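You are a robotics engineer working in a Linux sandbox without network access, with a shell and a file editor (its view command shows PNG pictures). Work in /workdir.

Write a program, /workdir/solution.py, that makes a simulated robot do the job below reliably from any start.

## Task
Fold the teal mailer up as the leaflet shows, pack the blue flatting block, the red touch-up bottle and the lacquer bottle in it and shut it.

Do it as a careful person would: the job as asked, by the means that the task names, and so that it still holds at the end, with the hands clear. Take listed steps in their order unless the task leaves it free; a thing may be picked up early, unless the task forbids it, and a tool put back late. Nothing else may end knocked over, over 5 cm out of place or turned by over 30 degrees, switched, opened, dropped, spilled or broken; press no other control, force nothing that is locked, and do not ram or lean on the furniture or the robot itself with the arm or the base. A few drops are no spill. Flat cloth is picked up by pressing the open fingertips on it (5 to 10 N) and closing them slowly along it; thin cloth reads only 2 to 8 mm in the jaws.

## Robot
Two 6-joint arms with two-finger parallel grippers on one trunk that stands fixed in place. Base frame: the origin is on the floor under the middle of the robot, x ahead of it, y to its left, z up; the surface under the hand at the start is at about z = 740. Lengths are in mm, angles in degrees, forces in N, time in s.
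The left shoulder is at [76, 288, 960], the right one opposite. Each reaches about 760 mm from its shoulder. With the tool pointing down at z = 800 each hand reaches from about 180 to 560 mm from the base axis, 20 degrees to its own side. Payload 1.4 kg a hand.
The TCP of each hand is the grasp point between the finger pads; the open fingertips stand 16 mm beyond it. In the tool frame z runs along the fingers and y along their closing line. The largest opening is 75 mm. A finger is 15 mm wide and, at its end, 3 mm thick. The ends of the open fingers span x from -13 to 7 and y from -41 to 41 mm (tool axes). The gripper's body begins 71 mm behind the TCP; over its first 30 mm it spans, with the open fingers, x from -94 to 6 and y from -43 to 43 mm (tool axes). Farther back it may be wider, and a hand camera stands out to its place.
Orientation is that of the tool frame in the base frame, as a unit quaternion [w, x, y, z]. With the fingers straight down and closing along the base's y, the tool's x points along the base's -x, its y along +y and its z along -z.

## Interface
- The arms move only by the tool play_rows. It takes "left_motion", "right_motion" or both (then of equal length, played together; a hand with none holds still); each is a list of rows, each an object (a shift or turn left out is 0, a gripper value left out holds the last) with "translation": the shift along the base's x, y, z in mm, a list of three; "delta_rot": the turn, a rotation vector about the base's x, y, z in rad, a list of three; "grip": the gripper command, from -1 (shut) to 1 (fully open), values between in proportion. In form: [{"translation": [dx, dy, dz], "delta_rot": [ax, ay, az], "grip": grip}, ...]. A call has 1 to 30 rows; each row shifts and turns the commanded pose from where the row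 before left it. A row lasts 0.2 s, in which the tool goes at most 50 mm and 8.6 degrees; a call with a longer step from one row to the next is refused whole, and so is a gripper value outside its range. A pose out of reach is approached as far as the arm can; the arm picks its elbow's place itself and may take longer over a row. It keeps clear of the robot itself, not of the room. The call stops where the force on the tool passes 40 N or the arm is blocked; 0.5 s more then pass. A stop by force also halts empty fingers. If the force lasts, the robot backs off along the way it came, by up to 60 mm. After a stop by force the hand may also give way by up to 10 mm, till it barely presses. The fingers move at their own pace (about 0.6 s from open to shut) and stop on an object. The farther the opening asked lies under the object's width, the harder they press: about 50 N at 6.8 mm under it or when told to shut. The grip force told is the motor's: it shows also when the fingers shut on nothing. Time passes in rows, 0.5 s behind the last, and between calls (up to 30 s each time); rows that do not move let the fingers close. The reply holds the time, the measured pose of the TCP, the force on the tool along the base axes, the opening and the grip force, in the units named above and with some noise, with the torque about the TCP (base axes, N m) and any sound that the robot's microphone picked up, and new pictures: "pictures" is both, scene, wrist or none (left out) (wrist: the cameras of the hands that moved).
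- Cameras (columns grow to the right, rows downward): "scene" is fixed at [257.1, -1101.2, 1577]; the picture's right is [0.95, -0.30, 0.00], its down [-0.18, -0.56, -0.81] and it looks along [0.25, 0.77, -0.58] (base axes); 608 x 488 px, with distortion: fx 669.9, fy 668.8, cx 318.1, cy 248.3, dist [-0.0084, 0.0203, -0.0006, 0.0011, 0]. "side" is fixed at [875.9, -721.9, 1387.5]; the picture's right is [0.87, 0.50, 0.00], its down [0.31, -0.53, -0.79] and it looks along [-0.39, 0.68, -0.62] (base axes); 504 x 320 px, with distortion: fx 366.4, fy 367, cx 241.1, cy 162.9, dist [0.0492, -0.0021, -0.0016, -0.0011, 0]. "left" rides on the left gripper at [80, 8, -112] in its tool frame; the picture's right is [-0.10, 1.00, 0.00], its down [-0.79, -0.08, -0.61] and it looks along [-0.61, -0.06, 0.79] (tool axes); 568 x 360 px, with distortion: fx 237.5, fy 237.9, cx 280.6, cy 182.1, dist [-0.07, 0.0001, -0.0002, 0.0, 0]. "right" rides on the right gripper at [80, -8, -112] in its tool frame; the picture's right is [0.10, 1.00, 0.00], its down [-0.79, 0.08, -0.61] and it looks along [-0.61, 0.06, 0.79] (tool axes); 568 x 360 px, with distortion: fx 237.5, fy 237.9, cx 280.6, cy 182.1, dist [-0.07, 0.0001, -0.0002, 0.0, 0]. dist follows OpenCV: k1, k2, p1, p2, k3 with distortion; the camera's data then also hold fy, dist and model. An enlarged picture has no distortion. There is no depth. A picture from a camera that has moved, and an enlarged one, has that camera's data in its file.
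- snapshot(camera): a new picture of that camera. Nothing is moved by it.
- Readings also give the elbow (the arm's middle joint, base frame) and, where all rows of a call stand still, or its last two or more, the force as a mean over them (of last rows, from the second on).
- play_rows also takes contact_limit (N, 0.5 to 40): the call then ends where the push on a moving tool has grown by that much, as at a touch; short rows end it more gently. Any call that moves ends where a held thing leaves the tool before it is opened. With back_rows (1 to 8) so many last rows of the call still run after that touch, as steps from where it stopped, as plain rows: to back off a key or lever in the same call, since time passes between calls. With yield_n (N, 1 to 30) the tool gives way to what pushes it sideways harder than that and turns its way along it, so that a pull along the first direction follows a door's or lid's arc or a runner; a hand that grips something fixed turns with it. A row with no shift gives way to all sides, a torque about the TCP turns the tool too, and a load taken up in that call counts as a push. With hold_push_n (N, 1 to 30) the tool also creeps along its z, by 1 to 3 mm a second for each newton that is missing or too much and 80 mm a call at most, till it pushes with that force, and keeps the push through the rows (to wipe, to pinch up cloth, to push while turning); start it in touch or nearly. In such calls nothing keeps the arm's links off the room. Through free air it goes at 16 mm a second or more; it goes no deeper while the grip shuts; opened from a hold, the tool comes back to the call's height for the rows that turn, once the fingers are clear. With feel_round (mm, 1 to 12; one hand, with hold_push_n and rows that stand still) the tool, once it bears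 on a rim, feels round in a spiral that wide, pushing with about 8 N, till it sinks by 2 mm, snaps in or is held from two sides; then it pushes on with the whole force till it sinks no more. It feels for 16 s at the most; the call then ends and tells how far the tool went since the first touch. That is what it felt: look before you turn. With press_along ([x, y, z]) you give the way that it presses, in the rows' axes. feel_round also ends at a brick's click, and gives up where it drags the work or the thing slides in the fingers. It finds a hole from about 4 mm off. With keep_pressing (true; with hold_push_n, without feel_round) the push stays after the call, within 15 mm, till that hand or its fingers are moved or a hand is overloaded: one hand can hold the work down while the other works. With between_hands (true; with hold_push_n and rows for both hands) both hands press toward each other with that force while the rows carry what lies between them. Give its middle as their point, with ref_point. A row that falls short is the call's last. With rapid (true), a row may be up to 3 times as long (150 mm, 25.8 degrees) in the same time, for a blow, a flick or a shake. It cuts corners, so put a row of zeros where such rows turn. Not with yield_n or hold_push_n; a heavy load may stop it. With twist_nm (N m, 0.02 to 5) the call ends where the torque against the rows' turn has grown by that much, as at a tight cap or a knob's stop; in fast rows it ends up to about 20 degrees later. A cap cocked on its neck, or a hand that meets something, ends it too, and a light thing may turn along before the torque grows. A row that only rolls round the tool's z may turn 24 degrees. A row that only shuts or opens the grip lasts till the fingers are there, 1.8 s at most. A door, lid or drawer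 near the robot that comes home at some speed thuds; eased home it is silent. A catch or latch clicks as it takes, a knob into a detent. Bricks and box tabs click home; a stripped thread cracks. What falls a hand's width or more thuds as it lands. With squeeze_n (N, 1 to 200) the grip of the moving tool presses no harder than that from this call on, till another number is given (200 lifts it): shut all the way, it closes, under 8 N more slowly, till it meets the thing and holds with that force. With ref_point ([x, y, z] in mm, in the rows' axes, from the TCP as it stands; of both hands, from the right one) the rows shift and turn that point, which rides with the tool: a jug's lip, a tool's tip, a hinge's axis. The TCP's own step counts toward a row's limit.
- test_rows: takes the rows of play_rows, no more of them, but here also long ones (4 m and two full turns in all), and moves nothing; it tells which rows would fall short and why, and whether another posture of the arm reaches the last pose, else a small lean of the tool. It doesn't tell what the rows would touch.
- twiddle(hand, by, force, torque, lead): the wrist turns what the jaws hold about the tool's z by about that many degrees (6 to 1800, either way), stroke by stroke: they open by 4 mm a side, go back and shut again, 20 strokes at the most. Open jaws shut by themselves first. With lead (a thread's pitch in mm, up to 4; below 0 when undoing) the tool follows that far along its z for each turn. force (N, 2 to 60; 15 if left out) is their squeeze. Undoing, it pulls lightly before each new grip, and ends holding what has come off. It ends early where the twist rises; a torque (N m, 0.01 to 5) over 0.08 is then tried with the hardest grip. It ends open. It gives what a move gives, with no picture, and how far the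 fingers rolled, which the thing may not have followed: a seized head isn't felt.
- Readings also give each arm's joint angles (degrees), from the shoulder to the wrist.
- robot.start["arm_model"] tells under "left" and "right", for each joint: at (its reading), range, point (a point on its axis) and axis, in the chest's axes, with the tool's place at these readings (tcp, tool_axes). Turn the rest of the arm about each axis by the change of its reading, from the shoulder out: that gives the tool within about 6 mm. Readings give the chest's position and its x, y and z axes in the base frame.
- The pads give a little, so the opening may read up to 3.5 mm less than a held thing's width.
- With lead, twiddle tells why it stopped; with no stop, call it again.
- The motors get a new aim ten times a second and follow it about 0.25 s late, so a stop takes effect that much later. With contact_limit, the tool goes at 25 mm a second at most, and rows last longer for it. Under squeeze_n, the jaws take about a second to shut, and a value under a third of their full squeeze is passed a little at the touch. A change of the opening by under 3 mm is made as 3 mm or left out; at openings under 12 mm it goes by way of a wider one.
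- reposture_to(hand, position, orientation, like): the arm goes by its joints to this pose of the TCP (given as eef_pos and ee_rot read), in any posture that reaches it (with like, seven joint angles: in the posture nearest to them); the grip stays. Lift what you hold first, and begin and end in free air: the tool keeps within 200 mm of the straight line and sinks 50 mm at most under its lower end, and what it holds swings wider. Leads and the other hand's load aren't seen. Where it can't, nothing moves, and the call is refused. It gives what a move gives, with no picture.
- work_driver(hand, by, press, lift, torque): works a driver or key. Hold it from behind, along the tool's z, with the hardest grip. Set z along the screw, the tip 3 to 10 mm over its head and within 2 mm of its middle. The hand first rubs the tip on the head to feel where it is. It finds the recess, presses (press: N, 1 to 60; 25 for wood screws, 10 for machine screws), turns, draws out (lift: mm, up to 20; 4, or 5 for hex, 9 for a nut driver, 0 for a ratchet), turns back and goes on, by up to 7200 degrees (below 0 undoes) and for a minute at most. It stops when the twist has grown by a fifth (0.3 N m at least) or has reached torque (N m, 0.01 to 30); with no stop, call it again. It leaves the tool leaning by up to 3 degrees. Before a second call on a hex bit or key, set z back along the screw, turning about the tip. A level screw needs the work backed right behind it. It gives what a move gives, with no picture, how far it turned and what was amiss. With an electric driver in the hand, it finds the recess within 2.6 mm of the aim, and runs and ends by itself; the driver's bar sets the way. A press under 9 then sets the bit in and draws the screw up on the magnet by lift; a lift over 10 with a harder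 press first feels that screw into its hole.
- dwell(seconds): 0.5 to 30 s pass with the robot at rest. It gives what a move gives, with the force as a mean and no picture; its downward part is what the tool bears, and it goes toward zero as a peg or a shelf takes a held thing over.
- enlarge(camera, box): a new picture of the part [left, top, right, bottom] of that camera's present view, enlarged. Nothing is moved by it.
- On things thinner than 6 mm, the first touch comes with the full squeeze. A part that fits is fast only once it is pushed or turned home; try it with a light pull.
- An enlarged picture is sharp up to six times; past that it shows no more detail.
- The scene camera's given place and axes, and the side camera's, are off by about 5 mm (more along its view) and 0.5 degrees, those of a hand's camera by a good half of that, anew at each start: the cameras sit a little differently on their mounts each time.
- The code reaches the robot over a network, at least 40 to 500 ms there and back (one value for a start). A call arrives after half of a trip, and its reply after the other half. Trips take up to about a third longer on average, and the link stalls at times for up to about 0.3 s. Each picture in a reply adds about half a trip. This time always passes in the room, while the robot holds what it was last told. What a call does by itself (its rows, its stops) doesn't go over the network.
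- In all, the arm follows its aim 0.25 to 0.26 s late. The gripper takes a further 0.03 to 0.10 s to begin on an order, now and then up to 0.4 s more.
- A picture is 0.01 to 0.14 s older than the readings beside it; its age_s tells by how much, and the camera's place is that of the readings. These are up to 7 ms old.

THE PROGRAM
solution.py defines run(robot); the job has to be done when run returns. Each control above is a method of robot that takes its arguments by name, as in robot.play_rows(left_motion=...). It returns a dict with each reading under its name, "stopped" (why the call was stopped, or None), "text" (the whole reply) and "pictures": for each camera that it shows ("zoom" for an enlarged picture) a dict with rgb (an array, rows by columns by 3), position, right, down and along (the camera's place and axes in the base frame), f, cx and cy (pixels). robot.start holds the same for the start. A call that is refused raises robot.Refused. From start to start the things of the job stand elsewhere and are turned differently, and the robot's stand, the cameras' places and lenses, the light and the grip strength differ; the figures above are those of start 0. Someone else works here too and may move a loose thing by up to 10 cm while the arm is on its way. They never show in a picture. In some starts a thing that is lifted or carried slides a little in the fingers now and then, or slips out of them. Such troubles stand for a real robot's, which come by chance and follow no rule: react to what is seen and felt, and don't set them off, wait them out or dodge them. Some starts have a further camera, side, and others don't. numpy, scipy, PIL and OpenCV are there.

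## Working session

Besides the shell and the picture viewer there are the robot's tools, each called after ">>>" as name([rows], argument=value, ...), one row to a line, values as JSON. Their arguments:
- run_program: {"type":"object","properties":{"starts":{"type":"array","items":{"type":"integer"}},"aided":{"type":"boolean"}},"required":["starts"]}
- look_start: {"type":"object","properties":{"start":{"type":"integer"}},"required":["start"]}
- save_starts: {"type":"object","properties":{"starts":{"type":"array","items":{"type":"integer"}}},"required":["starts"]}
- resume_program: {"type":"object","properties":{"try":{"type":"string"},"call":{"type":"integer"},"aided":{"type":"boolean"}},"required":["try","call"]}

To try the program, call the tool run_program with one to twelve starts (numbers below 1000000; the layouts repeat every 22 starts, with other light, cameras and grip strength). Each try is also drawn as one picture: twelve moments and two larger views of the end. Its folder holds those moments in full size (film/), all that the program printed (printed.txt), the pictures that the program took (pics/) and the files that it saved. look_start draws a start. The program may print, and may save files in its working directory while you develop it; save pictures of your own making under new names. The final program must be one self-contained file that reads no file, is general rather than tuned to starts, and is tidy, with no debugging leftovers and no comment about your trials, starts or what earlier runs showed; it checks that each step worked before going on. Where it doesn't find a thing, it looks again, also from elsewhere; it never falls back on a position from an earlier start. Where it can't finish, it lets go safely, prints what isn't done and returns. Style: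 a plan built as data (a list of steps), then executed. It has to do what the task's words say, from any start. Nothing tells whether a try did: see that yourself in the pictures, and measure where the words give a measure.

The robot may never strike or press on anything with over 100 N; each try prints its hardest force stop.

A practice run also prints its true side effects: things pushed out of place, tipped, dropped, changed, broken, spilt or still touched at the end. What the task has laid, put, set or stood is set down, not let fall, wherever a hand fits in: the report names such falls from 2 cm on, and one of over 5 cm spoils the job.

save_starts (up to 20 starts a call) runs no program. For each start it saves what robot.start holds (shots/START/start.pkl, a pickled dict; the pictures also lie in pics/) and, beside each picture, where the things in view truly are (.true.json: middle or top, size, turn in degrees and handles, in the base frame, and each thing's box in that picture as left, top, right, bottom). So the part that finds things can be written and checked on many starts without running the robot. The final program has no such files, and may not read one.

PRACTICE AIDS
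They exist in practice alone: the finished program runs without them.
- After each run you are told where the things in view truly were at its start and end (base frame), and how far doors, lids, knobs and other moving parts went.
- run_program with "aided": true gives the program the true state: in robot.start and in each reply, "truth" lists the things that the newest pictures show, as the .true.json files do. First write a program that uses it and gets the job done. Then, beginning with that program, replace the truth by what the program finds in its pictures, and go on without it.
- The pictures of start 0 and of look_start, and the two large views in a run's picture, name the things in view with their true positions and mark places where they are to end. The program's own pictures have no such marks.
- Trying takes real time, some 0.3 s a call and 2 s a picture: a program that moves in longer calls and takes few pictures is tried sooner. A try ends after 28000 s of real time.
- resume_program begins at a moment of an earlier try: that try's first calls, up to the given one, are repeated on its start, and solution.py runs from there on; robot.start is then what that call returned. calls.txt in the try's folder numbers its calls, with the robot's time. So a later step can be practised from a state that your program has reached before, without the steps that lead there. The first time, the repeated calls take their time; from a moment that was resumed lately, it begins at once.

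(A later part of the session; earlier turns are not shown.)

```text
truly, parts that move: teal mailer right inner wall turns from 90 (shut) to 0 (open) degrees: -0 at the start, -0 to 111.3 on the way, 89.1 at the end; teal mailer right wall top turns from 90 (shut) to 0 (open) degrees: -0 at the start, -0.1 to 96.6 on the way, 90.3 at the end; teal mailer right outer wall turns from 90 (shut) to 0 (open) degrees: -0 at the start, -2.1 to 90.6 on the way, 89.6 at the end; teal mailer right back ear turns from 90 (shut) to 0 (open) degrees: 0 at the start, -20.3 to 160.2 on the way, 89.5 at the end; teal mailer right lid wing turns from 90 (shut) to 0 (open) degrees: 0 at the start, 0 to 147.7 on the way, 89.1 at the end; teal mailer right front ear turns from 90 (shut) to 0 (open) degrees: -0 at the start, -9.3 to 151.6 on the way, 89.4 at the end; teal mailer back wall turns from 90 (shut) to 0 (open) degrees: -0 at the start, -0.3 to 145.1 on the way, 91.2 at the end; teal mailer lid turns from 90 (shut) to 0 (open) degrees: -0 at the start, -11.6 to 91.5 on the way, 91.5 at the end
The mailer is folded, packed and shut.

start 114: the program ran to its end; ended at 1286 s after 687 calls; force stops 0; side effects: none; picture: runs/103_start114/film.png
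truly, at the start (base frame, mm): teal mailer middle [510.0, -59.0, 741.0], turned 12.0 degrees; blue flatting block middle [335.0, -209.0, 750.0], turned 5.0 degrees; teal mailer inside top [509.0, -55.0, 743.0], turned 12.0 degrees; red touch-up bottle middle [433.0, 292.0, 760.0], turned 147.0 degrees; lacquer bottle middle [573.0, 200.0, 760.0], turned 3.0 degrees; teal mailer left inner wall middle [325.0, -98.0, 741.0], turned to -0.0 degrees (shut 90.0, open 0.0); teal mailer left wall top middle [359.0, -91.0, 741.0], turned to -0.0 degrees (shut 90.0, open 0.0); teal mailer left outer wall middle [394.0, -83.0, 741.0], turned to -0.0 degrees (shut 90.0, open 0.0); teal mailer left front ear middle [425.0, -158.0, 741.0], turned to -0.0 degrees (shut 90.0, open 0.0); teal mailer left back ear middle [392.0, -2.0, 741.0], turned to 0.0 degrees (shut 90.0, open 0.0); teal mailer left lid wing middle [380.0, 78.0, 741.0], turned to 0.0 degrees (shut 90.0, open 0.0); teal mailer front wall middle [527.0, -138.0, 741.0], turned to 0.0 degrees (shut 90.0, open 0.0); teal mailer back wall middle [493.0, 21.0, 741.0], turned to -0.0 degrees (shut 90.0, open 0.0); teal mailer lid middle [476.0, 99.0, 741.0], turned to -0.0 degrees (shut 90.0, open 0.0); teal mailer right front ear middle [628.0, -115.0, 741.0], turned to -0.0 degrees (shut 90.0, open 0.0); teal mailer tuck flap middle [460.0, 174.0, 741.0], turned to -0.0 degrees (shut 90.0, open 0.0)
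truly, at the end (base frame, mm): teal mailer middle [374.0, -12.0, 741.0], turned -93.0 degrees; blue flatting block middle [376.0, -43.0, 753.0], turned -2.0 degrees; teal mailer inside top [378.0, -12.0, 743.0], turned -93.0 degrees; red touch-up bottle middle [398.0, 27.0, 763.0], turned 147.0 degrees; lacquer bottle middle [366.0, 15.0, 763.0], turned 9.0 degrees; teal mailer right wall top middle [370.0, -94.0, 806.0], turned to 93.2 degrees (shut 90.0, open 0.0); teal mailer left wall top middle [378.0, 71.0, 807.0], turned to 89.9 degrees (shut 90.0, open 0.0); teal mailer right front ear middle [342.0, -93.0, 773.0], turned to 89.4 degrees (shut 90.0, open 0.0); teal mailer right outer wall middle [370.0, -98.0, 774.0], turned to 89.6 degrees (shut 90.0, open 0.0); teal mailer right inner wall middle [370.0, -91.0, 774.0], turned to 86.1 degrees (shut 90.0, open 0.0); teal mailer right lid wing middle [372.0, -86.0, 781.0], turned to 90.8 degrees (shut 90.0, open 0.0); teal mailer left front ear middle [350.0, 72.0, 773.0], turned to 89.4 degrees (shut 90.0, open 0.0); teal mailer left outer wall middle [378.0, 74.0, 774.0], turned to 89.6 degrees (shut 90.0, open 0.0); teal mailer right back ear middle [397.0, -96.0, 772.0], turned to 89.4 degrees (shut 90.0, open 0.0); teal mailer left inner wall middle [377.0, 67.0, 775.0], turned to 89.5 degrees (shut 90.0, open 0.0); teal mailer left lid wing middle [379.0, 63.0, 781.0], turned to 89.5 degrees (shut 90.0, open 0.0)
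truly, parts that move: teal mailer left inner wall turns from 90 (shut) to 0 (open) degrees: -0 at the start, -0 to 110.8 on the way, 89.5 at the end; teal mailer left wall top turns from 90 (shut) to 0 (open) degrees: -0 at the start, -0.4 to 98.2 on the way, 89.9 at the end; teal mailer left outer wall turns from 90 (shut) to 0 (open) degrees: -0 at the start, -0.3 to 90.4 on the way, 89.6 at the end; teal mailer left front ear turns from 90 (shut) to 0 (open) degrees: -0 at the start, -7.9 to 158.7 on the way, 89.4 at the end; teal mailer left back ear turns from 90 (shut) to 0 (open) degrees: 0 at the start, -18.2 to 153.9 on the way, 89.4 at the end; teal mailer left lid wing turns from 90 (shut) to 0 (open) degrees: 0 at the start, 0 to 150.9 on the way, 89.5 at the end; teal mailer front wall turns from 90 (shut) to 0 (open) degrees: 0 at the start, -15.4 to 139 on the way, 89.2 at the end; teal mailer back wall turns from 90 (shut) to 0 (open) degrees: -0 at the start, -0.4 to 144.4 on the way, 91.2 at the end
The mailer is folded, packed and shut.
```

```bash
cd /workdir; ls runs | grep '^103_'; cat runs/103_start105/printed.txt | tail -30; ls runs/103_start105; wc -l solution.py; ls runs/103_start105/pics | tail -30
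```

```text
103_start102
103_start103
103_start104
103_start105
103_start106
103_start107
103_start108
103_start109
103_start110
103_start111
103_start112
103_start114
Could not tuck the flap in: the lid stands at 47 degrees
Could not tuck the flap in: the right hand cannot get over the tuck flap
Could not tuck the flap in: the right hand missed the tuck flap
Not done: tuck the flap in; press the lid shut
calls.txt
film
film.png
pics
printed.txt
solution.py
2212 solution.py
725_right.json
725_right.png
726_zoom.json
726_zoom.png
729_right.json
729_right.png
730_zoom.json
730_zoom.png
739_left.json
739_left.png
740_right.json
740_right.png
741_zoom.json
741_zoom.png
753_left.json
753_left.png
754_right.json
754_right.png
755_zoom.json
755_zoom.png
760_right.json
760_right.png
761_zoom.json
761_zoom.png
777_left.json
777_left.png
778_right.json
778_right.png
779_zoom.json
779_zoom.png
```

View /workdir/runs/103_start105/film.png

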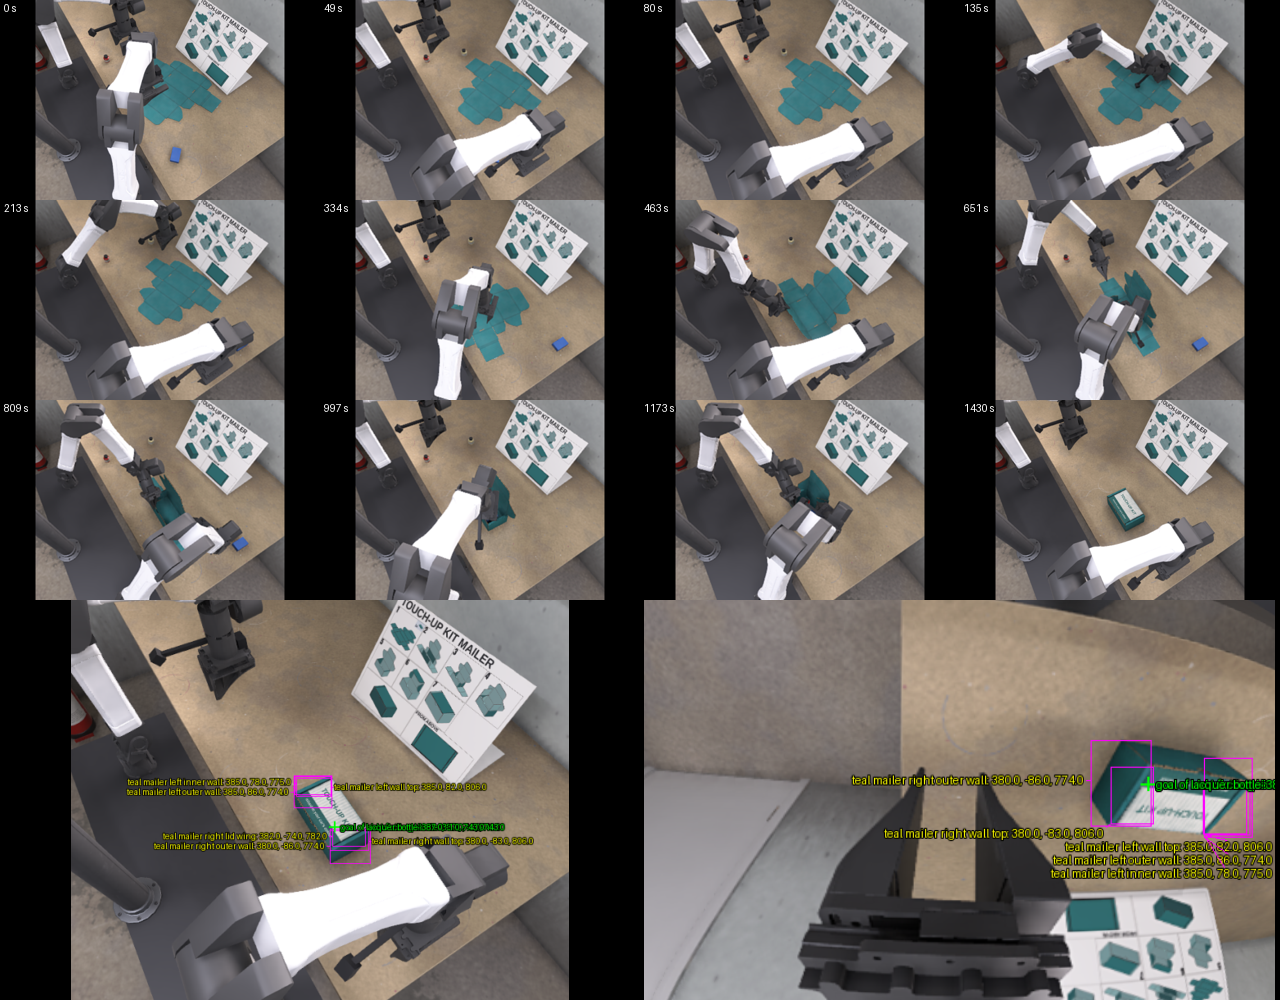

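```bash
cd /workdir; cat src/i_lid.py; cat src/k_plan.py
```

```text
# ---------------------------------------------------------------- the lid

def fold_wing(rig, hand):
    """The push begins low down and far out on the wing, where its own crease gives before the lid's does."""
    m, s, name = rig.mailer, -OUTWARD[hand], f"{hand} wing"
    deepest = 158 if m[name] < 60 else 166

    def along(angle):
        return s * m.u * cos(angle) - m.v * sin(angle)

    def against(angle, off=4):
        R = tool(leaning(-s * m.u + m.v * (0.1 + angle / 400), 50), m.v, UP) @ turn(UP, -25 * s)
        radius, height = (np.interp(angle, (50, 100), ends) for ends in ((46, 41), (105, 117)))
        return tip_at(m.at(74.4 * s, 49, height) + radius * along(angle) - off * along(angle + 90), R)

    p, R = against(0, 26)
    rig.move(hand, (p + 80 * s * m.u + 30 * UP - 90 * m.v, R), (p + 60 * s * m.u, R), gap=0)
    rig.move(hand, (p, R), step=15)
    settle(rig, hand, p, offset=np.zeros(3), within=3)
    sweep(rig, hand, against, lambda angle: along(angle + 90), np.linspace(25, deepest, 6), 2, 16)
    note(m.local(rig.arms[hand].tip()), m.local(against(deepest)[0] + against(deepest)[1] @ TIP)), peek(rig, hand, "scene")
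    rig.wait(15)
    rig.move(hand, against(130), against(95), against(55), step=10, push=NO_PUSH)
    rig.shift(hand, 60 * s * m.u + 40 * UP - 30 * m.v)
    moved(rig, 3, **{name: (93, 10)}, lid=(0, 5))
    survey(rig, hand)


def forward(m, angle):
    """The direction that is tipped so far from upright toward the box's front."""
    return UP * cos(angle) - m.v * sin(angle)


def along_lid(m, lid, radius=94.6):
    return m.at(-8, 49, 66.5) + radius * forward(m, lid)


def fold_tuck(rig):
    """Pinch the tuck flap and tip it forward while the lid leans back. The left hand keeps the box from tipping.

    A flap that was bent before and would not go in is bent further.
    """
    m = rig.mailer
    lid, flap = m["lid"], m["lid"] + m["tuck"]
    back, released = (-20, 60) if m["tuck"] < 20 else (-55, 78)
    if flap > 84:
        return

    def holding(angle, lid, radius=22):
        up = forward(m, angle)
        return tip_at(along_lid(m, lid) + radius * up, tool(-up * cos(23) - m.u * sin(23), np.cross(up, m.u), m.u))

    press_edge(rig, "left", m.at(-60, -50, 66.5), tool(leaning(m.u, 50), UP, -m.v), -8 * UP)
    note(m.local(rig.arms["left"].tip()))
    rig.move("right", holding(max(30, flap), lid, 110), holding(flap + 6, lid, 75), gap=50)
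    rig.move("right", holding(flap + 2, lid), step=12)
    settle(rig, "right", holding(flap + 2, lid)[0], offset=np.zeros(3), within=3)
    pinch(rig, "right", what="tuck flap")
    bending = np.linspace((flap + 6, lid + 2), (84, back), 8)
    rig.move("right", holding(*bending[0]), step=2, push=-3 * UP)
    rig.move("right", *[holding(*angles) for angles in bending], step=6, swing=5)
    note(m.local(rig.arms["right"].tip())), peek(rig, "scene")
    rig.wait(20)
    rig.move("right", *[holding(released, share * back) for share in (0.5, 0.2, -0.25, 0)], step=6, swing=6, push=NO_PUSH)
    rig.grip("right", 30)
    rig.move("right", holding(released, 0, 45), holding(released - 15, 0, 100), step=15)
    lift_off(rig, "left", 20)
    rig.shift("left", 50 * UP - 80 * m.u)
    moved(rig, 5, tuck=(released, 10), lid=(0, 6))
    survey(rig)


def spanning(m, tips):
    """The right hand's pose that puts its fingertips at two points, coming in from the side."""
    closing = unit(tips[0] - tips[1])
    return tip_at(tips.mean(0) + 10 * m.u, tool(np.cross(m.u, closing) * cos(54) - m.u * sin(54), closing, m.u), CORNER)


# the left fingertips' way round to the back wall: u, v, w and how far the hand is turned toward the wall
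BEHIND_BOX = [(-170, 0, 110, -0.1), (-150, 78, 60, -0.05), (-60, 78, 35, 0.05), (-10, 70, 28, 0.14)]


def behind_box(m, u, v, w, round_by):
    return tip_at(m.at(u, v, w), tool(leaning(m.u - round_by * m.v, 50), UP + 0.1 * m.v, -m.v), CORNER)


def back_up(rig):
    """Stand the left fingertips behind the back wall, so that the box cannot slide away. One that has is drawn in."""
    m = rig.mailer
    strayed = max(0, (m.p - work_place(rig).p) @ m.v - 20) * m.v
    rig.move("left", *[behind_box(m, *place) for place in BEHIND_BOX], gap=0)
    settle(rig, "left", m.at(-10, 62, 28), offset=CORNER)
    rig.shift("left", -12 * m.v - strayed, step=3)
    note(m.local(rig.arms["left"].tip(CORNER)))
    rig.known.suppose({"x": (m["x"] - strayed[0], 4), "y": (m["y"] - strayed[1], 4), "yaw": (m["yaw"], 2)})
    rig.look("right", "scene")


def astride(m, lid, tuck, near=46.0, far=59.0, off=1.5):
    """Two fingertip places: so far out on the tuck flap's outer face, and so far up the lid's, or off it."""
    return np.array([along_lid(m, lid) + near * forward(m, lid + tuck) + 1.5 * forward(m, lid + tuck - 90),
                     along_lid(m, lid, far) - off * forward(m, lid + 90)])


def span(rig, tips, push, extra):
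    """Take the right hand's fingertips to two points. The soft arm lags: gives what to ask for beyond the next ones."""
    arm, (p, R) = rig.arms["right"], spanning(rig.mailer, tips)
    path = rig.line("right", [(p + extra, R)], 4, 3)
    gaps = np.linspace(arm.gap, np.linalg.norm(tips[0] - tips[1]), len(path) + 1)[1:]
    gaps = np.r_[gaps, gaps[-1], gaps[-1]]
    rig.play({"right": path + path[-1:] * 2}, {"right": gaps}, {"right": -push * UP}, sliding=True)
    note("lag", (p + R @ TIP - arm.tip()) @ rig.mailer.R, extra @ rig.mailer.R, arm.gap, gaps[-1]), peek(rig, "scene")
    return limited(extra + 0.6 * (p + R @ TIP - arm.tip()), 18)


def swing_lid(rig, by, extra):
    """Carry the gripped lid round its hinge. The hand turns with it for as long as its wrist can."""
    m, arm = rig.mailer, rig.arms["right"]
    hinge, middle, R, R_next = m.at(0, 49, 66.5), arm.tip(), arm.pose()[1], arm.pose()[1]
    for angle in np.linspace(0, by, 3)[1:]:
        roll = turn(m.u, angle)
        goal = hinge + roll @ (middle - hinge)
        if arm.inverse(*tip_at(goal, roll @ R), arm.q)[1] > 10:
            R_next = roll @ R
        rig.move("right", tip_at(goal + extra, R_next), step=4, swing=3, sliding=True)
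        extra = limited(extra + 0.6 * (goal - arm.tip()), 18)
        note("lag", (goal - arm.tip()) @ m.R, extra @ m.R, arm.q), peek(rig, "scene")
    return extra


# lid and tuck angles, the fingertips' places as for astride, and the downward push
BENDING = [(6, 60, (45, 104, 28), 1.1), (8, 76, (45, 84, 24), 1.8), (10, 92, (45, 68, 21), 2.3), (15, 96, (44, 64), 2.5),
           (25, 104, (44, 64), 2.8), (33, 114, (44, 62), 3), (39, 123, (44, 60), 3.2)]
# the near fingertip's v and w, and the lid's angle under the far one
LETTING_IN = [(-48, 72, 69), (-70, 84, 78), (-70, 82, 86)]


def bend_tuck(rig):
    """One finger bends the tuck flap down, then both squeeze it right in, astride its crease. Gives the arm's lag."""
    m, arm = rig.mailer, rig.arms["right"]
    lid, tuck = m["lid"], m["tuck"]
    first = astride(m, lid, tuck, 43, 122, 28)
    p, R = spanning(m, first)
    way_in = [(p + 60 * UP + 90 * m.u - 50 * m.v, R), (p + 45 * UP + 20 * m.u, R), (p + 22 * UP, R)]
    if not rig.move("right", *way_in, gap=62):
        raise Trouble("the right hand cannot get over the tuck flap")
    settle(rig, "right", p + 16 * UP, offset=np.zeros(3))
    extra = (arm.aim[0] - arm.pose()[0]) * vec(1, 1, 0)
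    span(rig, first, 0, extra)
    for least, bent, places, push in BENDING:
        leaning_to = max(least, min(lid + 4, 46))
        if bent > tuck + 3:
            way_in.append(arm.pose())
            extra = span(rig, astride(m, leaning_to, bent, *places), push, extra)
        if bent == 96:
            moved(rig, 1, lid=(leaning_to + 3, 10), tuck=(90, 12))
            rig.look("right", "scene", tries=30)
            if rig.mailer["lid"] > leaning_to + 10:
                rig.move("right", *way_in[::-1], gap=70, push=NO_PUSH, step=8, sliding=True)
                raise Trouble("the lid gave way before its flap")
    return extra


def lower_lid(rig, extra):
    """Bring the lid down with its flap squeezed in, and let the flap go inside the front wall."""
    for guess in (35, 53):
        moved(rig, 5, lid=(guess, 10), tuck=(128, 5))
        rig.look("right", "scene", tries=30)
        if rig.mailer["lid"] < 50:
            extra = swing_lid(rig, min(32, 55 - rig.mailer["lid"]), extra)
    m, arm = rig.mailer, rig.arms["right"]
    for v, w, lid in LETTING_IN:
        extra = span(rig, np.array([m.at(-8, v, w), astride(m, lid, 0)[1]]), 4.5, extra)
    rig.wait(12)
    rig.move("right", raised(arm.pose(), 10), raised(arm.pose(), 70), step=15, push=NO_PUSH)


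def tuck_in(rig):
    """Close the lid with its flap inside the front wall, unless it is down already."""
    if rig.mailer["lid"] > 64:
        return
    back_up(rig)
    m = rig.mailer
    try:
        lower_lid(rig, bend_tuck(rig))
        moved(rig, 8, lid=(80, 8), tuck=(95, 6), left_wing=(90, 2), right_wing=(90, 2))
    except Trouble:
        moved(rig, 8, lid=(15, 15), tuck=(65, 15))
        raise
    finally:
        rig.move("left", *[behind_box(m, *place) for place in BEHIND_BOX[::-1]], step=15)
    survey(rig)


def press_lid(rig):
    """Press the lid right down near its front, and hold it there till its crease has set."""
    m = rig.mailer
    rest(rig, "left")
    press_on(rig, "right", m.on("lid", 0, 190, -CARD), tool(leaning(m.v, 8), m.v, m.u), 4, hover=40)
    rig.move("right", tip_at(m.at(0, -28, 66), rig.arms["right"].aim[1]), push=-10 * UP, step=3)
    note(m.local(rig.arms["right"].tip()), rig.arms["right"].force), peek(rig, "scene")
    rig.wait(25)
    lift_off(rig, "right", 60)
    moved(rig, 4, lid=(90, 6), tuck=(90, 2))
    survey(rig)



# ---------------------------------------------------------------- the plan

def make_plan():
    """Stages as (what it achieves, steps), in the leaflet's order. A step is a function with its arguments."""
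    plan = [("find the blank and the things to pack", [(find_blank,), (calibrate,), (find_things,), (find_bench_edge,)]),
            ("turn the blank to face the robot",
             [(clear_bench,), (turn_blank,), (calibrate,), (find_bench_edge,), (clear_bench,)]),
            ("crease the front and back walls",
             [(turn_blank,), (overhang_front,), (lift_blank,), (take_front,), (fold_back,),
              (check, "back", 22, 100), (check, "front", 22, 100)]),
            ("fold the front and back walls up",
             [(fold_front,), (press_back,), (check, "back", 72, 100), (check, "front", 60, 100)])]
    plan += [(f"fold the {hand} {wall} ear in",
              [(hold_front, OTHER[hand]), (fold_ear, hand, wall), (check, f"{hand} {wall} ear", 65, 125)])
             for hand in HANDS for wall in ("front", "back")]
    for hand in HANDS[::-1]:
        plan += [(f"fold the {hand} side wall up and lock it",
                  [(hold_front, OTHER[hand]), (fold_ear, hand, "front"), (fold_ear, hand, "back"), (right_back, hand),
                   (raise_side, hand), (lock_side, hand)]),
                 (f"press the {hand} side wall home", [(let_go,), (seat_side, hand)])]
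    plan += [(f"pack the {thing.name}", [(pack, thing.colour)]) for thing in make_things()]
    plan += [(f"fold the {hand} wing in",
              [(hold_front, OTHER[hand], 8), (fold_wing, hand), (check, f"{hand} wing", 86, 112)]) for hand in HANDS]
    plan += [("tuck the flap in",
              [(let_go,), (fold_tuck,), (check, "tuck", 40, 125), (tuck_in,), (check, "lid", 64, 115)]),
             ("press the lid shut", [(press_lid,), (check, "lid", 85, 115)])]
    return plan


def back_off(rig):
    """Let go of whatever is held and draw both hands clear."""
    for hand, arm in rig.arms.items():
        rig.bear(hand, NO_PUSH, 3)
        rig.grip(hand, min(75, arm.gap + 30), squeeze_n=200)
        if hand == rig.holder:
            rig.shift(hand, 75 * UP, step=15)
        elif arm.tip()[2] < TABLE + 200:
            draw_back(rig, hand, 70)
            rig.shift(hand, vec(0, 80 * OUTWARD[hand], 30))
        rest(rig, hand)
    rig.holder = None


def achieve(rig, goal, steps, attempts=3):
    """Carry out a stage. If a step runs into trouble, draw back, look again and begin the stage anew."""
    for attempt in range(attempts):
        try:
            if attempt and rig.edge:
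                moved(rig, 12, front=(None, 7), back=(None, 7))
                survey(rig, tries=60)
            for step, *arguments in steps:
                step(rig, *arguments)
            return True
        except (Trouble, rig.robot.Refused) as trouble:
            print(f"Could not {goal}: {trouble}")
            back_off(rig)
    return False


def run(robot):
    rig, plan = Rig(robot), make_plan()
    for index, (goal, steps) in enumerate(plan):
        if not achieve(rig, goal, steps):
            print("Not done: " + "; ".join(goal for goal, _ in plan[index:]))
            return
    rest(rig)
    print("The mailer is folded, packed and shut.")
```

```bash
cd /workdir; cat src/d_fit.py src/e_rig.py
```

```text
# ---------------------------------------------------------------- fitting the model to the pictures

class Estimate:
    """What is known about the arms' errors, the scene camera and the mailer, refined with every picture."""
    PART = {"left": slice(0, 18), "right": slice(18, 36), "scene": slice(36, 42),
            "left play": slice(42, 48), "right play": slice(48, 54), "mailer": slice(54, 54 + len(Mailer.KEYS))}
    CAMERAS = slice(0, 42)
    EDGE_NOISE = 2.0

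    def __init__(self, arms):
        self.arms = arms
        self.x = np.zeros(self.PART["mailer"].stop)
        self.cov = np.zeros((len(self.x), len(self.x)))
        self.doubt = np.diag(np.r_[Arm.ERROR_SPREAD, Arm.ERROR_SPREAD, 6, 6, 6, 0.5, 0.5, 0.5] ** 2)
        self.doubt_cameras()
        self.random = np.random.default_rng(0)

    @property
    def mailer(self):
        return Mailer(self.x[self.PART["mailer"]])

    def index(self, key):
        return self.PART["mailer"].start + Mailer.KEYS.index(key)

    def spread(self, key):
        return np.sqrt(self.cov[self.index(key), self.index(key)])

    def forget(self, indices, spread):
        self.cov[indices, :] = self.cov[:, indices] = 0
        self.cov[indices, indices] = np.square(spread)

    def expect(self, key, value=None, spread=0.0):
        """Take a new guess for one of the mailer's values."""
        if value is not None:
            self.x[self.index(key)] = value
        self.forget([self.index(key)], spread)

    def suppose(self, guesses):
        """guesses {key: (value, spread)}"""
        for key, (value, spread) in guesses.items():
            self.expect(key, value, spread)

    def loosen(self, keys, spread):
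        for key in keys:
            self.cov[self.index(key), self.index(key)] += spread ** 2

    def trust_cameras(self):
        """Hold the arms' and cameras' errors fixed, so that a poor fit cannot spoil them."""
        self.doubt = self.cov[self.CAMERAS, self.CAMERAS].copy()
        self.forget(np.arange(len(self.doubt)), 0)

    def doubt_cameras(self):
        self.cov[self.CAMERAS, self.CAMERAS] = self.doubt

    def place(self, view, x=None):
        x = self.x if x is None else x
        error = x[self.PART[view.name]]
        if view.arm:
            R, t = view.arm.drift(view.q, error, x[self.PART[view.name + " play"]])
            view.p = R @ (view.given_p + view.tool_R @ error[12:15]) + t
            view.R = R @ rot(view.tool_R @ np.radians(error[15:])) @ view.given_R
        else:
            view.p, view.R = view.given_p + error[:3], rot(np.radians(error[3:])) @ view.given_R
        return view

    def camera_motion(self, view):
        """How the camera shifts and turns with each value."""
        motion = np.zeros((6, len(self.x)))
        self.place(view)
        p, R = view.p, view.R
        for part in [view.name] + [view.name + " play"] * bool(view.arm):
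            for i in range(self.PART[part].start, self.PART[part].stop):
                if self.cov[i, i] > 0:
                    self.place(view, self.x + 0.1 * np.eye(len(self.x))[i])
                    motion[:, i] = np.r_[view.p - p, rotvec(view.R @ R.T)] / 0.1
        self.place(view)
        return motion

    def slopes(self, view, motion, mailer, frames, P, normal, panel):
        """How each edge point moves along its normal in the picture with each value."""
        pixel = view.project(P)
        G = np.stack([((view.project(P + 0.1 * axis) - pixel) * normal).sum(1) / 0.1 for axis in np.eye(3)], 1)
        J = -np.hstack([G, np.cross(P - view.p, G)]) @ motion
        columns = [G, np.radians(np.cross(P - mailer.p, G))]
        for k, name in enumerate(CREASES):
            (R, p), (_, point, axis, _) = frames[name], PANELS[name]
            columns.append((np.radians((np.cross(R @ axis, P - p - R @ point) * G).sum(1)) * HANGS_ON[panel, k])[:, None])
        J[:, self.PART["mailer"]] = np.hstack(columns)
        return J

    def root(self):
        values, vectors = np.linalg.eigh(self.cov)
        return vectors[:, values > 1e-9] * np.sqrt(values[values > 1e-9])

    def search(self, views, motions, root, tries):
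        """A rough fit by the areas of teal, for when the guess may be far off."""
        places = [(view.p, view.R) for view in views]

        def score(z):
            change = root @ z
            frames, total = Mailer((self.x + change)[self.PART["mailer"]]).frames(), 0.0
            for view, motion, (p, R) in zip(views, motions, places):
                twist = motion @ change
                view.p, view.R = p + twist[:3], rot(twist[3:]) @ R
                total += view.overlap(frames)
            return total - 0.5 * z @ z

        best = np.zeros(root.shape[1])
        for width in (1.2, 0.8, 0.5, 0.35, 0.25, 0.15, 0.1):
            guesses = np.vstack([best, best + width * self.random.standard_normal((tries, len(best)))])
            top = guesses[np.argsort([-score(z) for z in guesses])[:5]]
            best = max([top[0], top.mean(0)], key=score)
        return best

    def fit(self, views, tries=0, start=None):
        """Bring the estimate into line with these pictures. Gives the share of expected edges found in each."""
        for hand in HANDS:
            self.x[self.PART[hand + " play"]] = 0
            self.forget(np.arange(len(self.x))[self.PART[hand + " play"]], Arm.PLAY_SPREAD)
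        motions = [self.camera_motion(view) for view in views]
        root, x0 = self.root(), self.x.copy()
        if start is not None:
            z, doubt = np.linalg.lstsq(root, start - x0, rcond=None)[0], 0.25
        elif tries:
            z, doubt = self.search(views, motions, root, tries), 1.0
        else:
            z, doubt = np.zeros(root.shape[1]), 2.5
        for width in doubt * vec(1, 0.7, 0.45, 0.3, 0.2, 0.1, 0.05, 0):
            self.x = x0 + root @ z
            mailer = self.mailer
            frames, rows, misses, reaches, shares = mailer.frames(), [], [], [], []
            for view, motion in zip(views, motions):
                edges = expected_edges(frames, self.place(view))
                J = self.slopes(view, motion, mailer, frames, edges["P"], edges["normal"], edges["panel"]) @ root
                reach = np.clip(width * np.linalg.norm(J, axis=1), 0, 32) + 3
                miss, found = find_edges(view, edges, reach)
                rows.append(J[found]), misses.append(miss[found]), reaches.append(reach[found])
                shares.append(found.sum() / (len(found) + 1))
            J, miss, reach = np.vstack(rows), np.concatenate(misses), np.concatenate(reaches)
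            step = np.zeros(len(z))
            for soft in (1, 0.5, 0.35, 0.35):
                weight = 1 / (1 + ((miss - J @ step) / (soft * reach)) ** 2) ** 2 / (self.EDGE_NOISE * reach / 3) ** 2
                information = np.eye(len(z)) + J.T @ (J * weight[:, None])
                step = np.linalg.solve(information, J.T @ (weight * miss) - z)
            z = z + step
        self.x, self.cov = x0 + root @ z, root @ np.linalg.solve(information, root.T)
        self.share_errors()
        for view in views:
            self.place(view)
        return shares

    def agreement(self, views, changes):
        """How well the pictures would show the mailer with some of its values changed."""
        state = self.mailer.state
        for key, value in changes.items():
            state[Mailer.KEYS.index(key)] = value
        frames, total = Mailer(state).frames(), 0.0
        if Mailer(state)["lid"] > 97:
            return -np.inf
        for view in views:
            edges = expected_edges(frames, view)
            miss, found = find_edges(view, edges, 4)
            unhidden = np.abs(view.sample(view.label, edges["pixel"][None])[0]) if len(miss) else 0
            total += np.where(found, 1.5 - (miss / 3) ** 2, -0.4 - 1.2 * unhidden).sum() + 0.3 * view.overlap(frames)
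        return total

    def fit_any(self, views, tries):
        """Fit, and also try other guesses: the mailer may have been moved, and a crease in doubt may be at any angle."""
        doubtful = [crease for crease in CREASES if self.spread(crease) >= 6]
        guess = self.x.copy(), self.cov.copy()
        shares = self.fit(views, tries)

        def try_also(changes, tries=0, start=None):
            nonlocal guess, shares
            score, x, cov = self.agreement(views, {}), self.x, self.cov
            self.x, self.cov = guess[0].copy(), guess[1].copy()
            self.suppose(changes)
            new_guess = self.x.copy(), self.cov.copy()
            new_shares = self.fit(views, tries, start)
            if self.agreement(views, {}) > score + 10:
                guess, shares = new_guess, new_shares
            else:
                self.x, self.cov = x, cov
                self.share_errors()
                for view in views:
                    self.place(view)

        if np.mean(shares) < 0.42:
            try_also({"x": (None, 50), "y": (None, 50), "yaw": (None, 25)}, 150)
        for crease in doubtful:
            angle = max(range(-4, 116, 4), key=lambda angle: self.agreement(views, {crease: angle}))
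            if abs(angle - self.mailer[crease]) > 5:
                start = self.x.copy()
                start[self.index(crease)] = angle
                try_also({crease: (angle, 5)}, start=start)
        return shares

    def fit_fingertips(self, view):
        """The fingertips in a hand's own picture tell how its camera sits on the mount."""
        points = view.arm.read_p + np.array([[5.7, s * (view.gap / 2 + 2), 16] for s in (-1, 1)]) @ view.tool_R.T
        mount = np.arange(12, 18) + self.PART[view.name].start

        def pixels(error):
            view.p = view.given_p + view.tool_R @ error[:3]
            view.R = rot(view.tool_R @ np.radians(error[3:])) @ view.given_R
            return view.project(points)

        expected = pixels(self.x[mount])
        seen = [find_fingertip(view, pixel) for pixel in expected]
        if all(pixel is not None for pixel in seen):
            J = np.zeros((4, len(self.x)))
            J[:, mount] = np.column_stack([(pixels(self.x[mount] + 0.1 * e) - expected).ravel() / 0.1 for e in np.eye(6)])
            miss, noise = (seen - expected).ravel(), J @ self.cov @ J.T + 1.5 ** 2 * np.eye(4)
            if miss @ np.linalg.solve(noise, miss) < 20:
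                gain = self.cov @ J.T @ np.linalg.inv(noise)
                self.x, self.cov = self.x + gain @ miss, self.cov - gain @ J @ self.cov
        self.share_errors()

    def share_errors(self):
        for hand in HANDS:
            self.arms[hand].error = self.x[self.PART[hand]].copy()


# ---------------------------------------------------------------- moving and looking

class Rig:
    """The robot, moved in true poses."""

    def __init__(self, robot):
        self.robot = robot
        self.arms = {hand: Arm(hand, robot.start) for hand in HANDS}
        self.known = Estimate(self.arms)
        self.scene = View("scene", robot.start["pictures"]["scene"])
        self.things = make_things()
        self.edge = None        # x of the bench's front edge
        self.holder = None      # the hand that pinches the front wall
        self.locked = set()     # the creases that can no longer move
        self.stopped = None     # why the last move was cut short
        self.clicks = 0         # tabs heard going home

    @property
    def mailer(self):
        return self.known.mailer

    def take(self, reply):
        self.clicks += sum(line.count("click") for line in reply["text"].split("\n") if line.startswith("heard"))
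        for arm in self.arms.values():
            if arm.name + "_eef_pos" in reply:
                arm.read(reply)
        return reply

    def line(self, hand, poses, step=35.0, swing=7.0):
        """Poses a row apart, on straight lines from the hand's present aim through the given ones."""
        (p, R), path = self.arms[hand].aim, []
        for p_next, R_next in poses:
            change = rotvec(R_next @ R.T)
            n = int(np.ceil(max(np.linalg.norm(p_next - p) / step, np.degrees(np.linalg.norm(change)) / swing, 0.5)))
            path += [(p + (p_next - p) * t, rot(change * t) @ R) for t in np.arange(1, n + 1) / n]
            p, R = p_next, R_next
        return path

    def rows(self, hand, marks):
        """The robot's rows for marks of (pose, gap, push)."""
        arm, rows = self.arms[hand], []
        for pose, gap, push in marks:
            (p, R), (p_next, R_next) = arm.command, arm.command_for(*pose, push)
            shift, change = limited(p_next - p, 48), limited(rotvec(R_next @ R.T), 0.147)
            rows.append({"translation": shift.tolist(), "delta_rot": change.tolist()})
            if gap is not None:
                rows[-1]["grip"] = float(np.clip(gap / 37.5 - 1, -1, 1))
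            arm.command, arm.aim, arm.push = (p + shift, rot(change) @ R), pose, push
        return rows

    def play(self, paths, gaps=None, pushes=None, sliding=False, **options):
        """Run paths {hand: poses}, together. False if it was cut short.

        gaps {hand: opening, or one for each pose}; pushes {hand: force to build up on the way and then keep}.
        sliding: card is meant to slide between the fingers, so that its leaving them does not end the move.
        """
        n, done, marks = max(len(path) for path in paths.values()), 0, {}
        for hand, path in paths.items():
            before, gap, push = self.arms[hand].push, (gaps or {}).get(hand), (pushes or {}).get(hand)
            ramped = np.linspace(before, before if push is None else push, n + 1)[1:]
            marks[hand] = [(path[k], gap[k] if np.ndim(gap) else gap, ramped[i])
                           for i, k in enumerate(np.arange(n) * len(path) // n)]
        while done < n:
            rows = {hand + "_motion": self.rows(hand, marks[hand][done:done + 30]) for hand in marks}
            reply = self.take(self.robot.play_rows(**rows, **options))
            self.stopped = reply["stopped"] or ("out of reach" if "out of reach" in reply["text"] else None)
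            if not self.stopped:
                done += 30
            elif sliding and "left the tool" in self.stopped:
                row = re.search(r"stopped in row (\d+)", reply["text"])
                done, n = done + (int(row[1]) if row else 30), n + 1
                for hand, arm in self.arms.items():
                    marks.setdefault(hand, [(arm.aim, None, arm.push)] * (n - 1)).append(marks[hand][-1])
                    arm.command, arm.unsure = (arm.read_p, arm.read_R), True
            else:
                for hand in HANDS if reply["stopped"] else paths:
                    self.arms[hand].resync(reply["stopped"])
                return False
        return True

    def move(self, hand, *poses, gap=None, push=None, step=35.0, swing=7.0, **options):
        return self.play({hand: self.line(hand, poses, step, swing)}, {hand: gap}, {hand: push}, **options)

    def bear(self, hand, push, rows=5):
        return self.play({hand: [self.arms[hand].aim] * rows}, pushes={hand: push})

    def recover(self, hand):
        """After a stop the robot's command isn't known exactly: set it anew, in free air."""
        arm = self.arms[hand]
        if arm.unsure or np.linalg.norm(arm.read_p - arm.command[0]) > 16:
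            p, R = arm.command_for(*arm.aim)
            try:
                self.take(self.robot.reposture_to(hand=hand, position=p.tolist(), like=np.insert(arm.q, 2, 0).tolist(),
                                                  orientation=np.roll(Rotation.from_matrix(R).as_quat(), 1).tolist()))
            except self.robot.Refused:
                return
            arm.command, arm.unsure = (p, R), False

    def shift(self, hand, by, **options):
        p, R = self.arms[hand].aim
        return self.move(hand, (p + by, R), **options)

    def grip(self, hand, gap, **options):
        return self.play({hand: [self.arms[hand].aim] * 2}, {hand: gap}, **options)

    def wait(self, seconds):
        self.take(self.robot.dwell(seconds=seconds))

    def picture(self, name, around=None, half=300.0):
        """A hand's view once it has come to rest, or the scene camera's, enlarged round a point if one is given."""
        if name in HANDS:
            arm = self.arms[name]
            for _ in range(4):
                before = arm.read_p
                reply = self.take(self.robot.snapshot(camera=name))
                if np.linalg.norm(arm.read_p - before) < 0.6:
                    break
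                note("  unsteady", np.linalg.norm(arm.read_p - before))
            return self.known.place(View(name, reply["pictures"][name], arm))
        if around is None:
            return self.known.place(View(name, self.take(self.robot.snapshot(camera=name))["pictures"][name]))
        camera = self.known.place(self.scene)
        size = camera.size / 2 * min(1, 2 * half * camera.f[0] / np.linalg.norm(around - camera.p) / camera.size[0])
        middle = np.clip(camera.project(around), size, camera.size - size)
        box = [int(round(value)) for value in np.r_[middle - size, middle + size]]
        return self.known.place(View(name, self.take(self.robot.enlarge(camera=name, box=box))["pictures"]["zoom"]))

    def look(self, *cameras, tries=0):
        """Fit the mailer to new pictures. The arms' errors may change with it, and their aims are kept true."""
        before = {hand: arm.drift(arm.aim_q, arm.error) for hand, arm in self.arms.items()}
        views = [self.picture(name, self.mailer.at(0, 30, 40)) for name in cameras]
        shares = self.known.fit_any(views, tries)
        for hand, arm in self.arms.items():
            (R0, t0), (R1, t1), (p, R) = before[hand], arm.drift(arm.aim_q, arm.error), arm.aim
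            arm.aim = (R1 @ R0.T @ (p - t0) + t1, R1 @ R0.T @ R)
        if max(shares) < 0.2 and len(cameras) > 1:
            raise Trouble("the mailer is not where it should be")
```

```bash
cd /workdir; tail -120 runs/103_start105/calls.txt | cut -c1-200; ls runs/103_start105/pics | grep png | tail -30
```

```text
615 1173.2 s dwell
616 1175.8 s play_rows
617 1177.1 s play_rows
618 1181.7 s play_rows
619 1181.9 s snapshot
620 1182.2 s enlarge
621 1184.9 s play_rows
622 1186.2 s play_rows
623 1188.0 s play_rows
624 1190.3 s play_rows
625 1190.6 s snapshot
626 1190.9 s snapshot
627 1191.2 s enlarge
628 1195.2 s play_rows
629 1196.5 s play_rows
630 1199.7 s play_rows
631 1202.6 s play_rows
632 1204.3 s play_rows
633 1205.3 s play_rows
634 1207.2 s play_rows
635 1208.9 s play_rows
636 1214.1 s play_rows
637 1234.8 s dwell
638 1238.1 s play_rows
639 1239.4 s play_rows
640 1241.3 s play_rows
641 1242.7 s play_rows
642 1243.6 s play_rows
643 1245.0 s play_rows
644 1247.9 s play_rows
645 1248.2 s snapshot
646 1248.6 s snapshot
647 1248.9 s enlarge
648 1256.7 s play_rows
649 1257.9 s play_rows
650 1258.9 s play_rows
651 1260.4 s play_rows
652 1260.7 s snapshot
653 1261.0 s enlarge
654 1264.5 s play_rows
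655 1265.7 s play_rows
656 1267.6 s play_rows
657 1270.4 s play_rows
658 1272.3 s play_rows
659 1274.3 s play_rows
660 1274.5 s snapshot
661 1274.9 s enlarge
662 1279.4 s play_rows
663 1281.5 s play_rows
664 1284.0 s play_rows
665 1284.2 s snapshot
666 1284.6 s enlarge
667 1288.6 s play_rows
668 1290.2 s play_rows
669 1290.4 s snapshot
670 1290.7 s enlarge
671 1295.9 s play_rows
672 1298.9 s play_rows
673 1300.5 s play_rows
674 1313.2 s dwell
675 1315.0 s play_rows
676 1319.8 s play_rows
677 1323.2 s play_rows
678 1323.4 s snapshot
679 1323.7 s snapshot
680 1324.1 s enlarge
681 1329.2 s play_rows
682 1330.5 s play_rows
683 1332.2 s play_rows
684 1333.6 s play_rows
685 1336.3 s play_rows
686 1337.7 s play_rows
687 1339.0 s play_rows
688 1340.8 s play_rows
689 1342.1 s play_rows
690 1344.9 s play_rows
691 1347.5 s play_rows
692 1347.7 s snapshot
693 1348.0 s snapshot
694 1348.4 s enlarge
695 1354.2 s play_rows
696 1355.2 s play_rows
697 1356.2 s play_rows
698 1357.7 s play_rows
699 1357.9 s snapshot
700 1358.3 s enlarge
701 1362.0 s play_rows
702 1366.8 s play_rows
703 1368.1 s play_rows
704 1369.5 s play_rows
705 1371.3 s play_rows
706 1372.8 s play_rows
707 1375.3 s play_rows
708 1376.7 s play_rows
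709 1378.0 s play_rows
710 1378.9 s play_rows
711 1380.4 s play_rows
712 1385.3 s play_rows
713 1386.2 s reposture_to
714 1388.8 s play_rows
715 1389.0 s snapshot
716 1389.4 s snapshot
717 1389.7 s enlarge
718 1399.0 s play_rows
719 1399.9 s play_rows
720 1401.3 s play_rows
721 1404.4 s play_rows
722 1407.4 s play_rows
723 1409.1 s play_rows
724 1411.0 s play_rows
725 1412.4 s play_rows
726 1413.8 s play_rows
727 1415.5 s play_rows
728 1417.0 s play_rows
729 1419.6 s play_rows
730 1421.0 s play_rows
731 1422.3 s play_rows
732 1424.1 s play_rows
733 1425.4 s play_rows
734 1429.6 s play_rows
654_zoom.png
661_right.png
662_zoom.png
678_right.png
679_zoom.png
684_left.png
685_right.png
686_zoom.png
705_left.png
706_right.png
707_zoom.png
712_right.png
713_zoom.png
720_right.png
721_zoom.png
725_right.png
726_zoom.png
729_right.png
730_zoom.png
739_left.png
740_right.png
741_zoom.png
753_left.png
754_right.png
755_zoom.png
760_right.png
761_zoom.png
777_left.png
778_right.png
779_zoom.png
```

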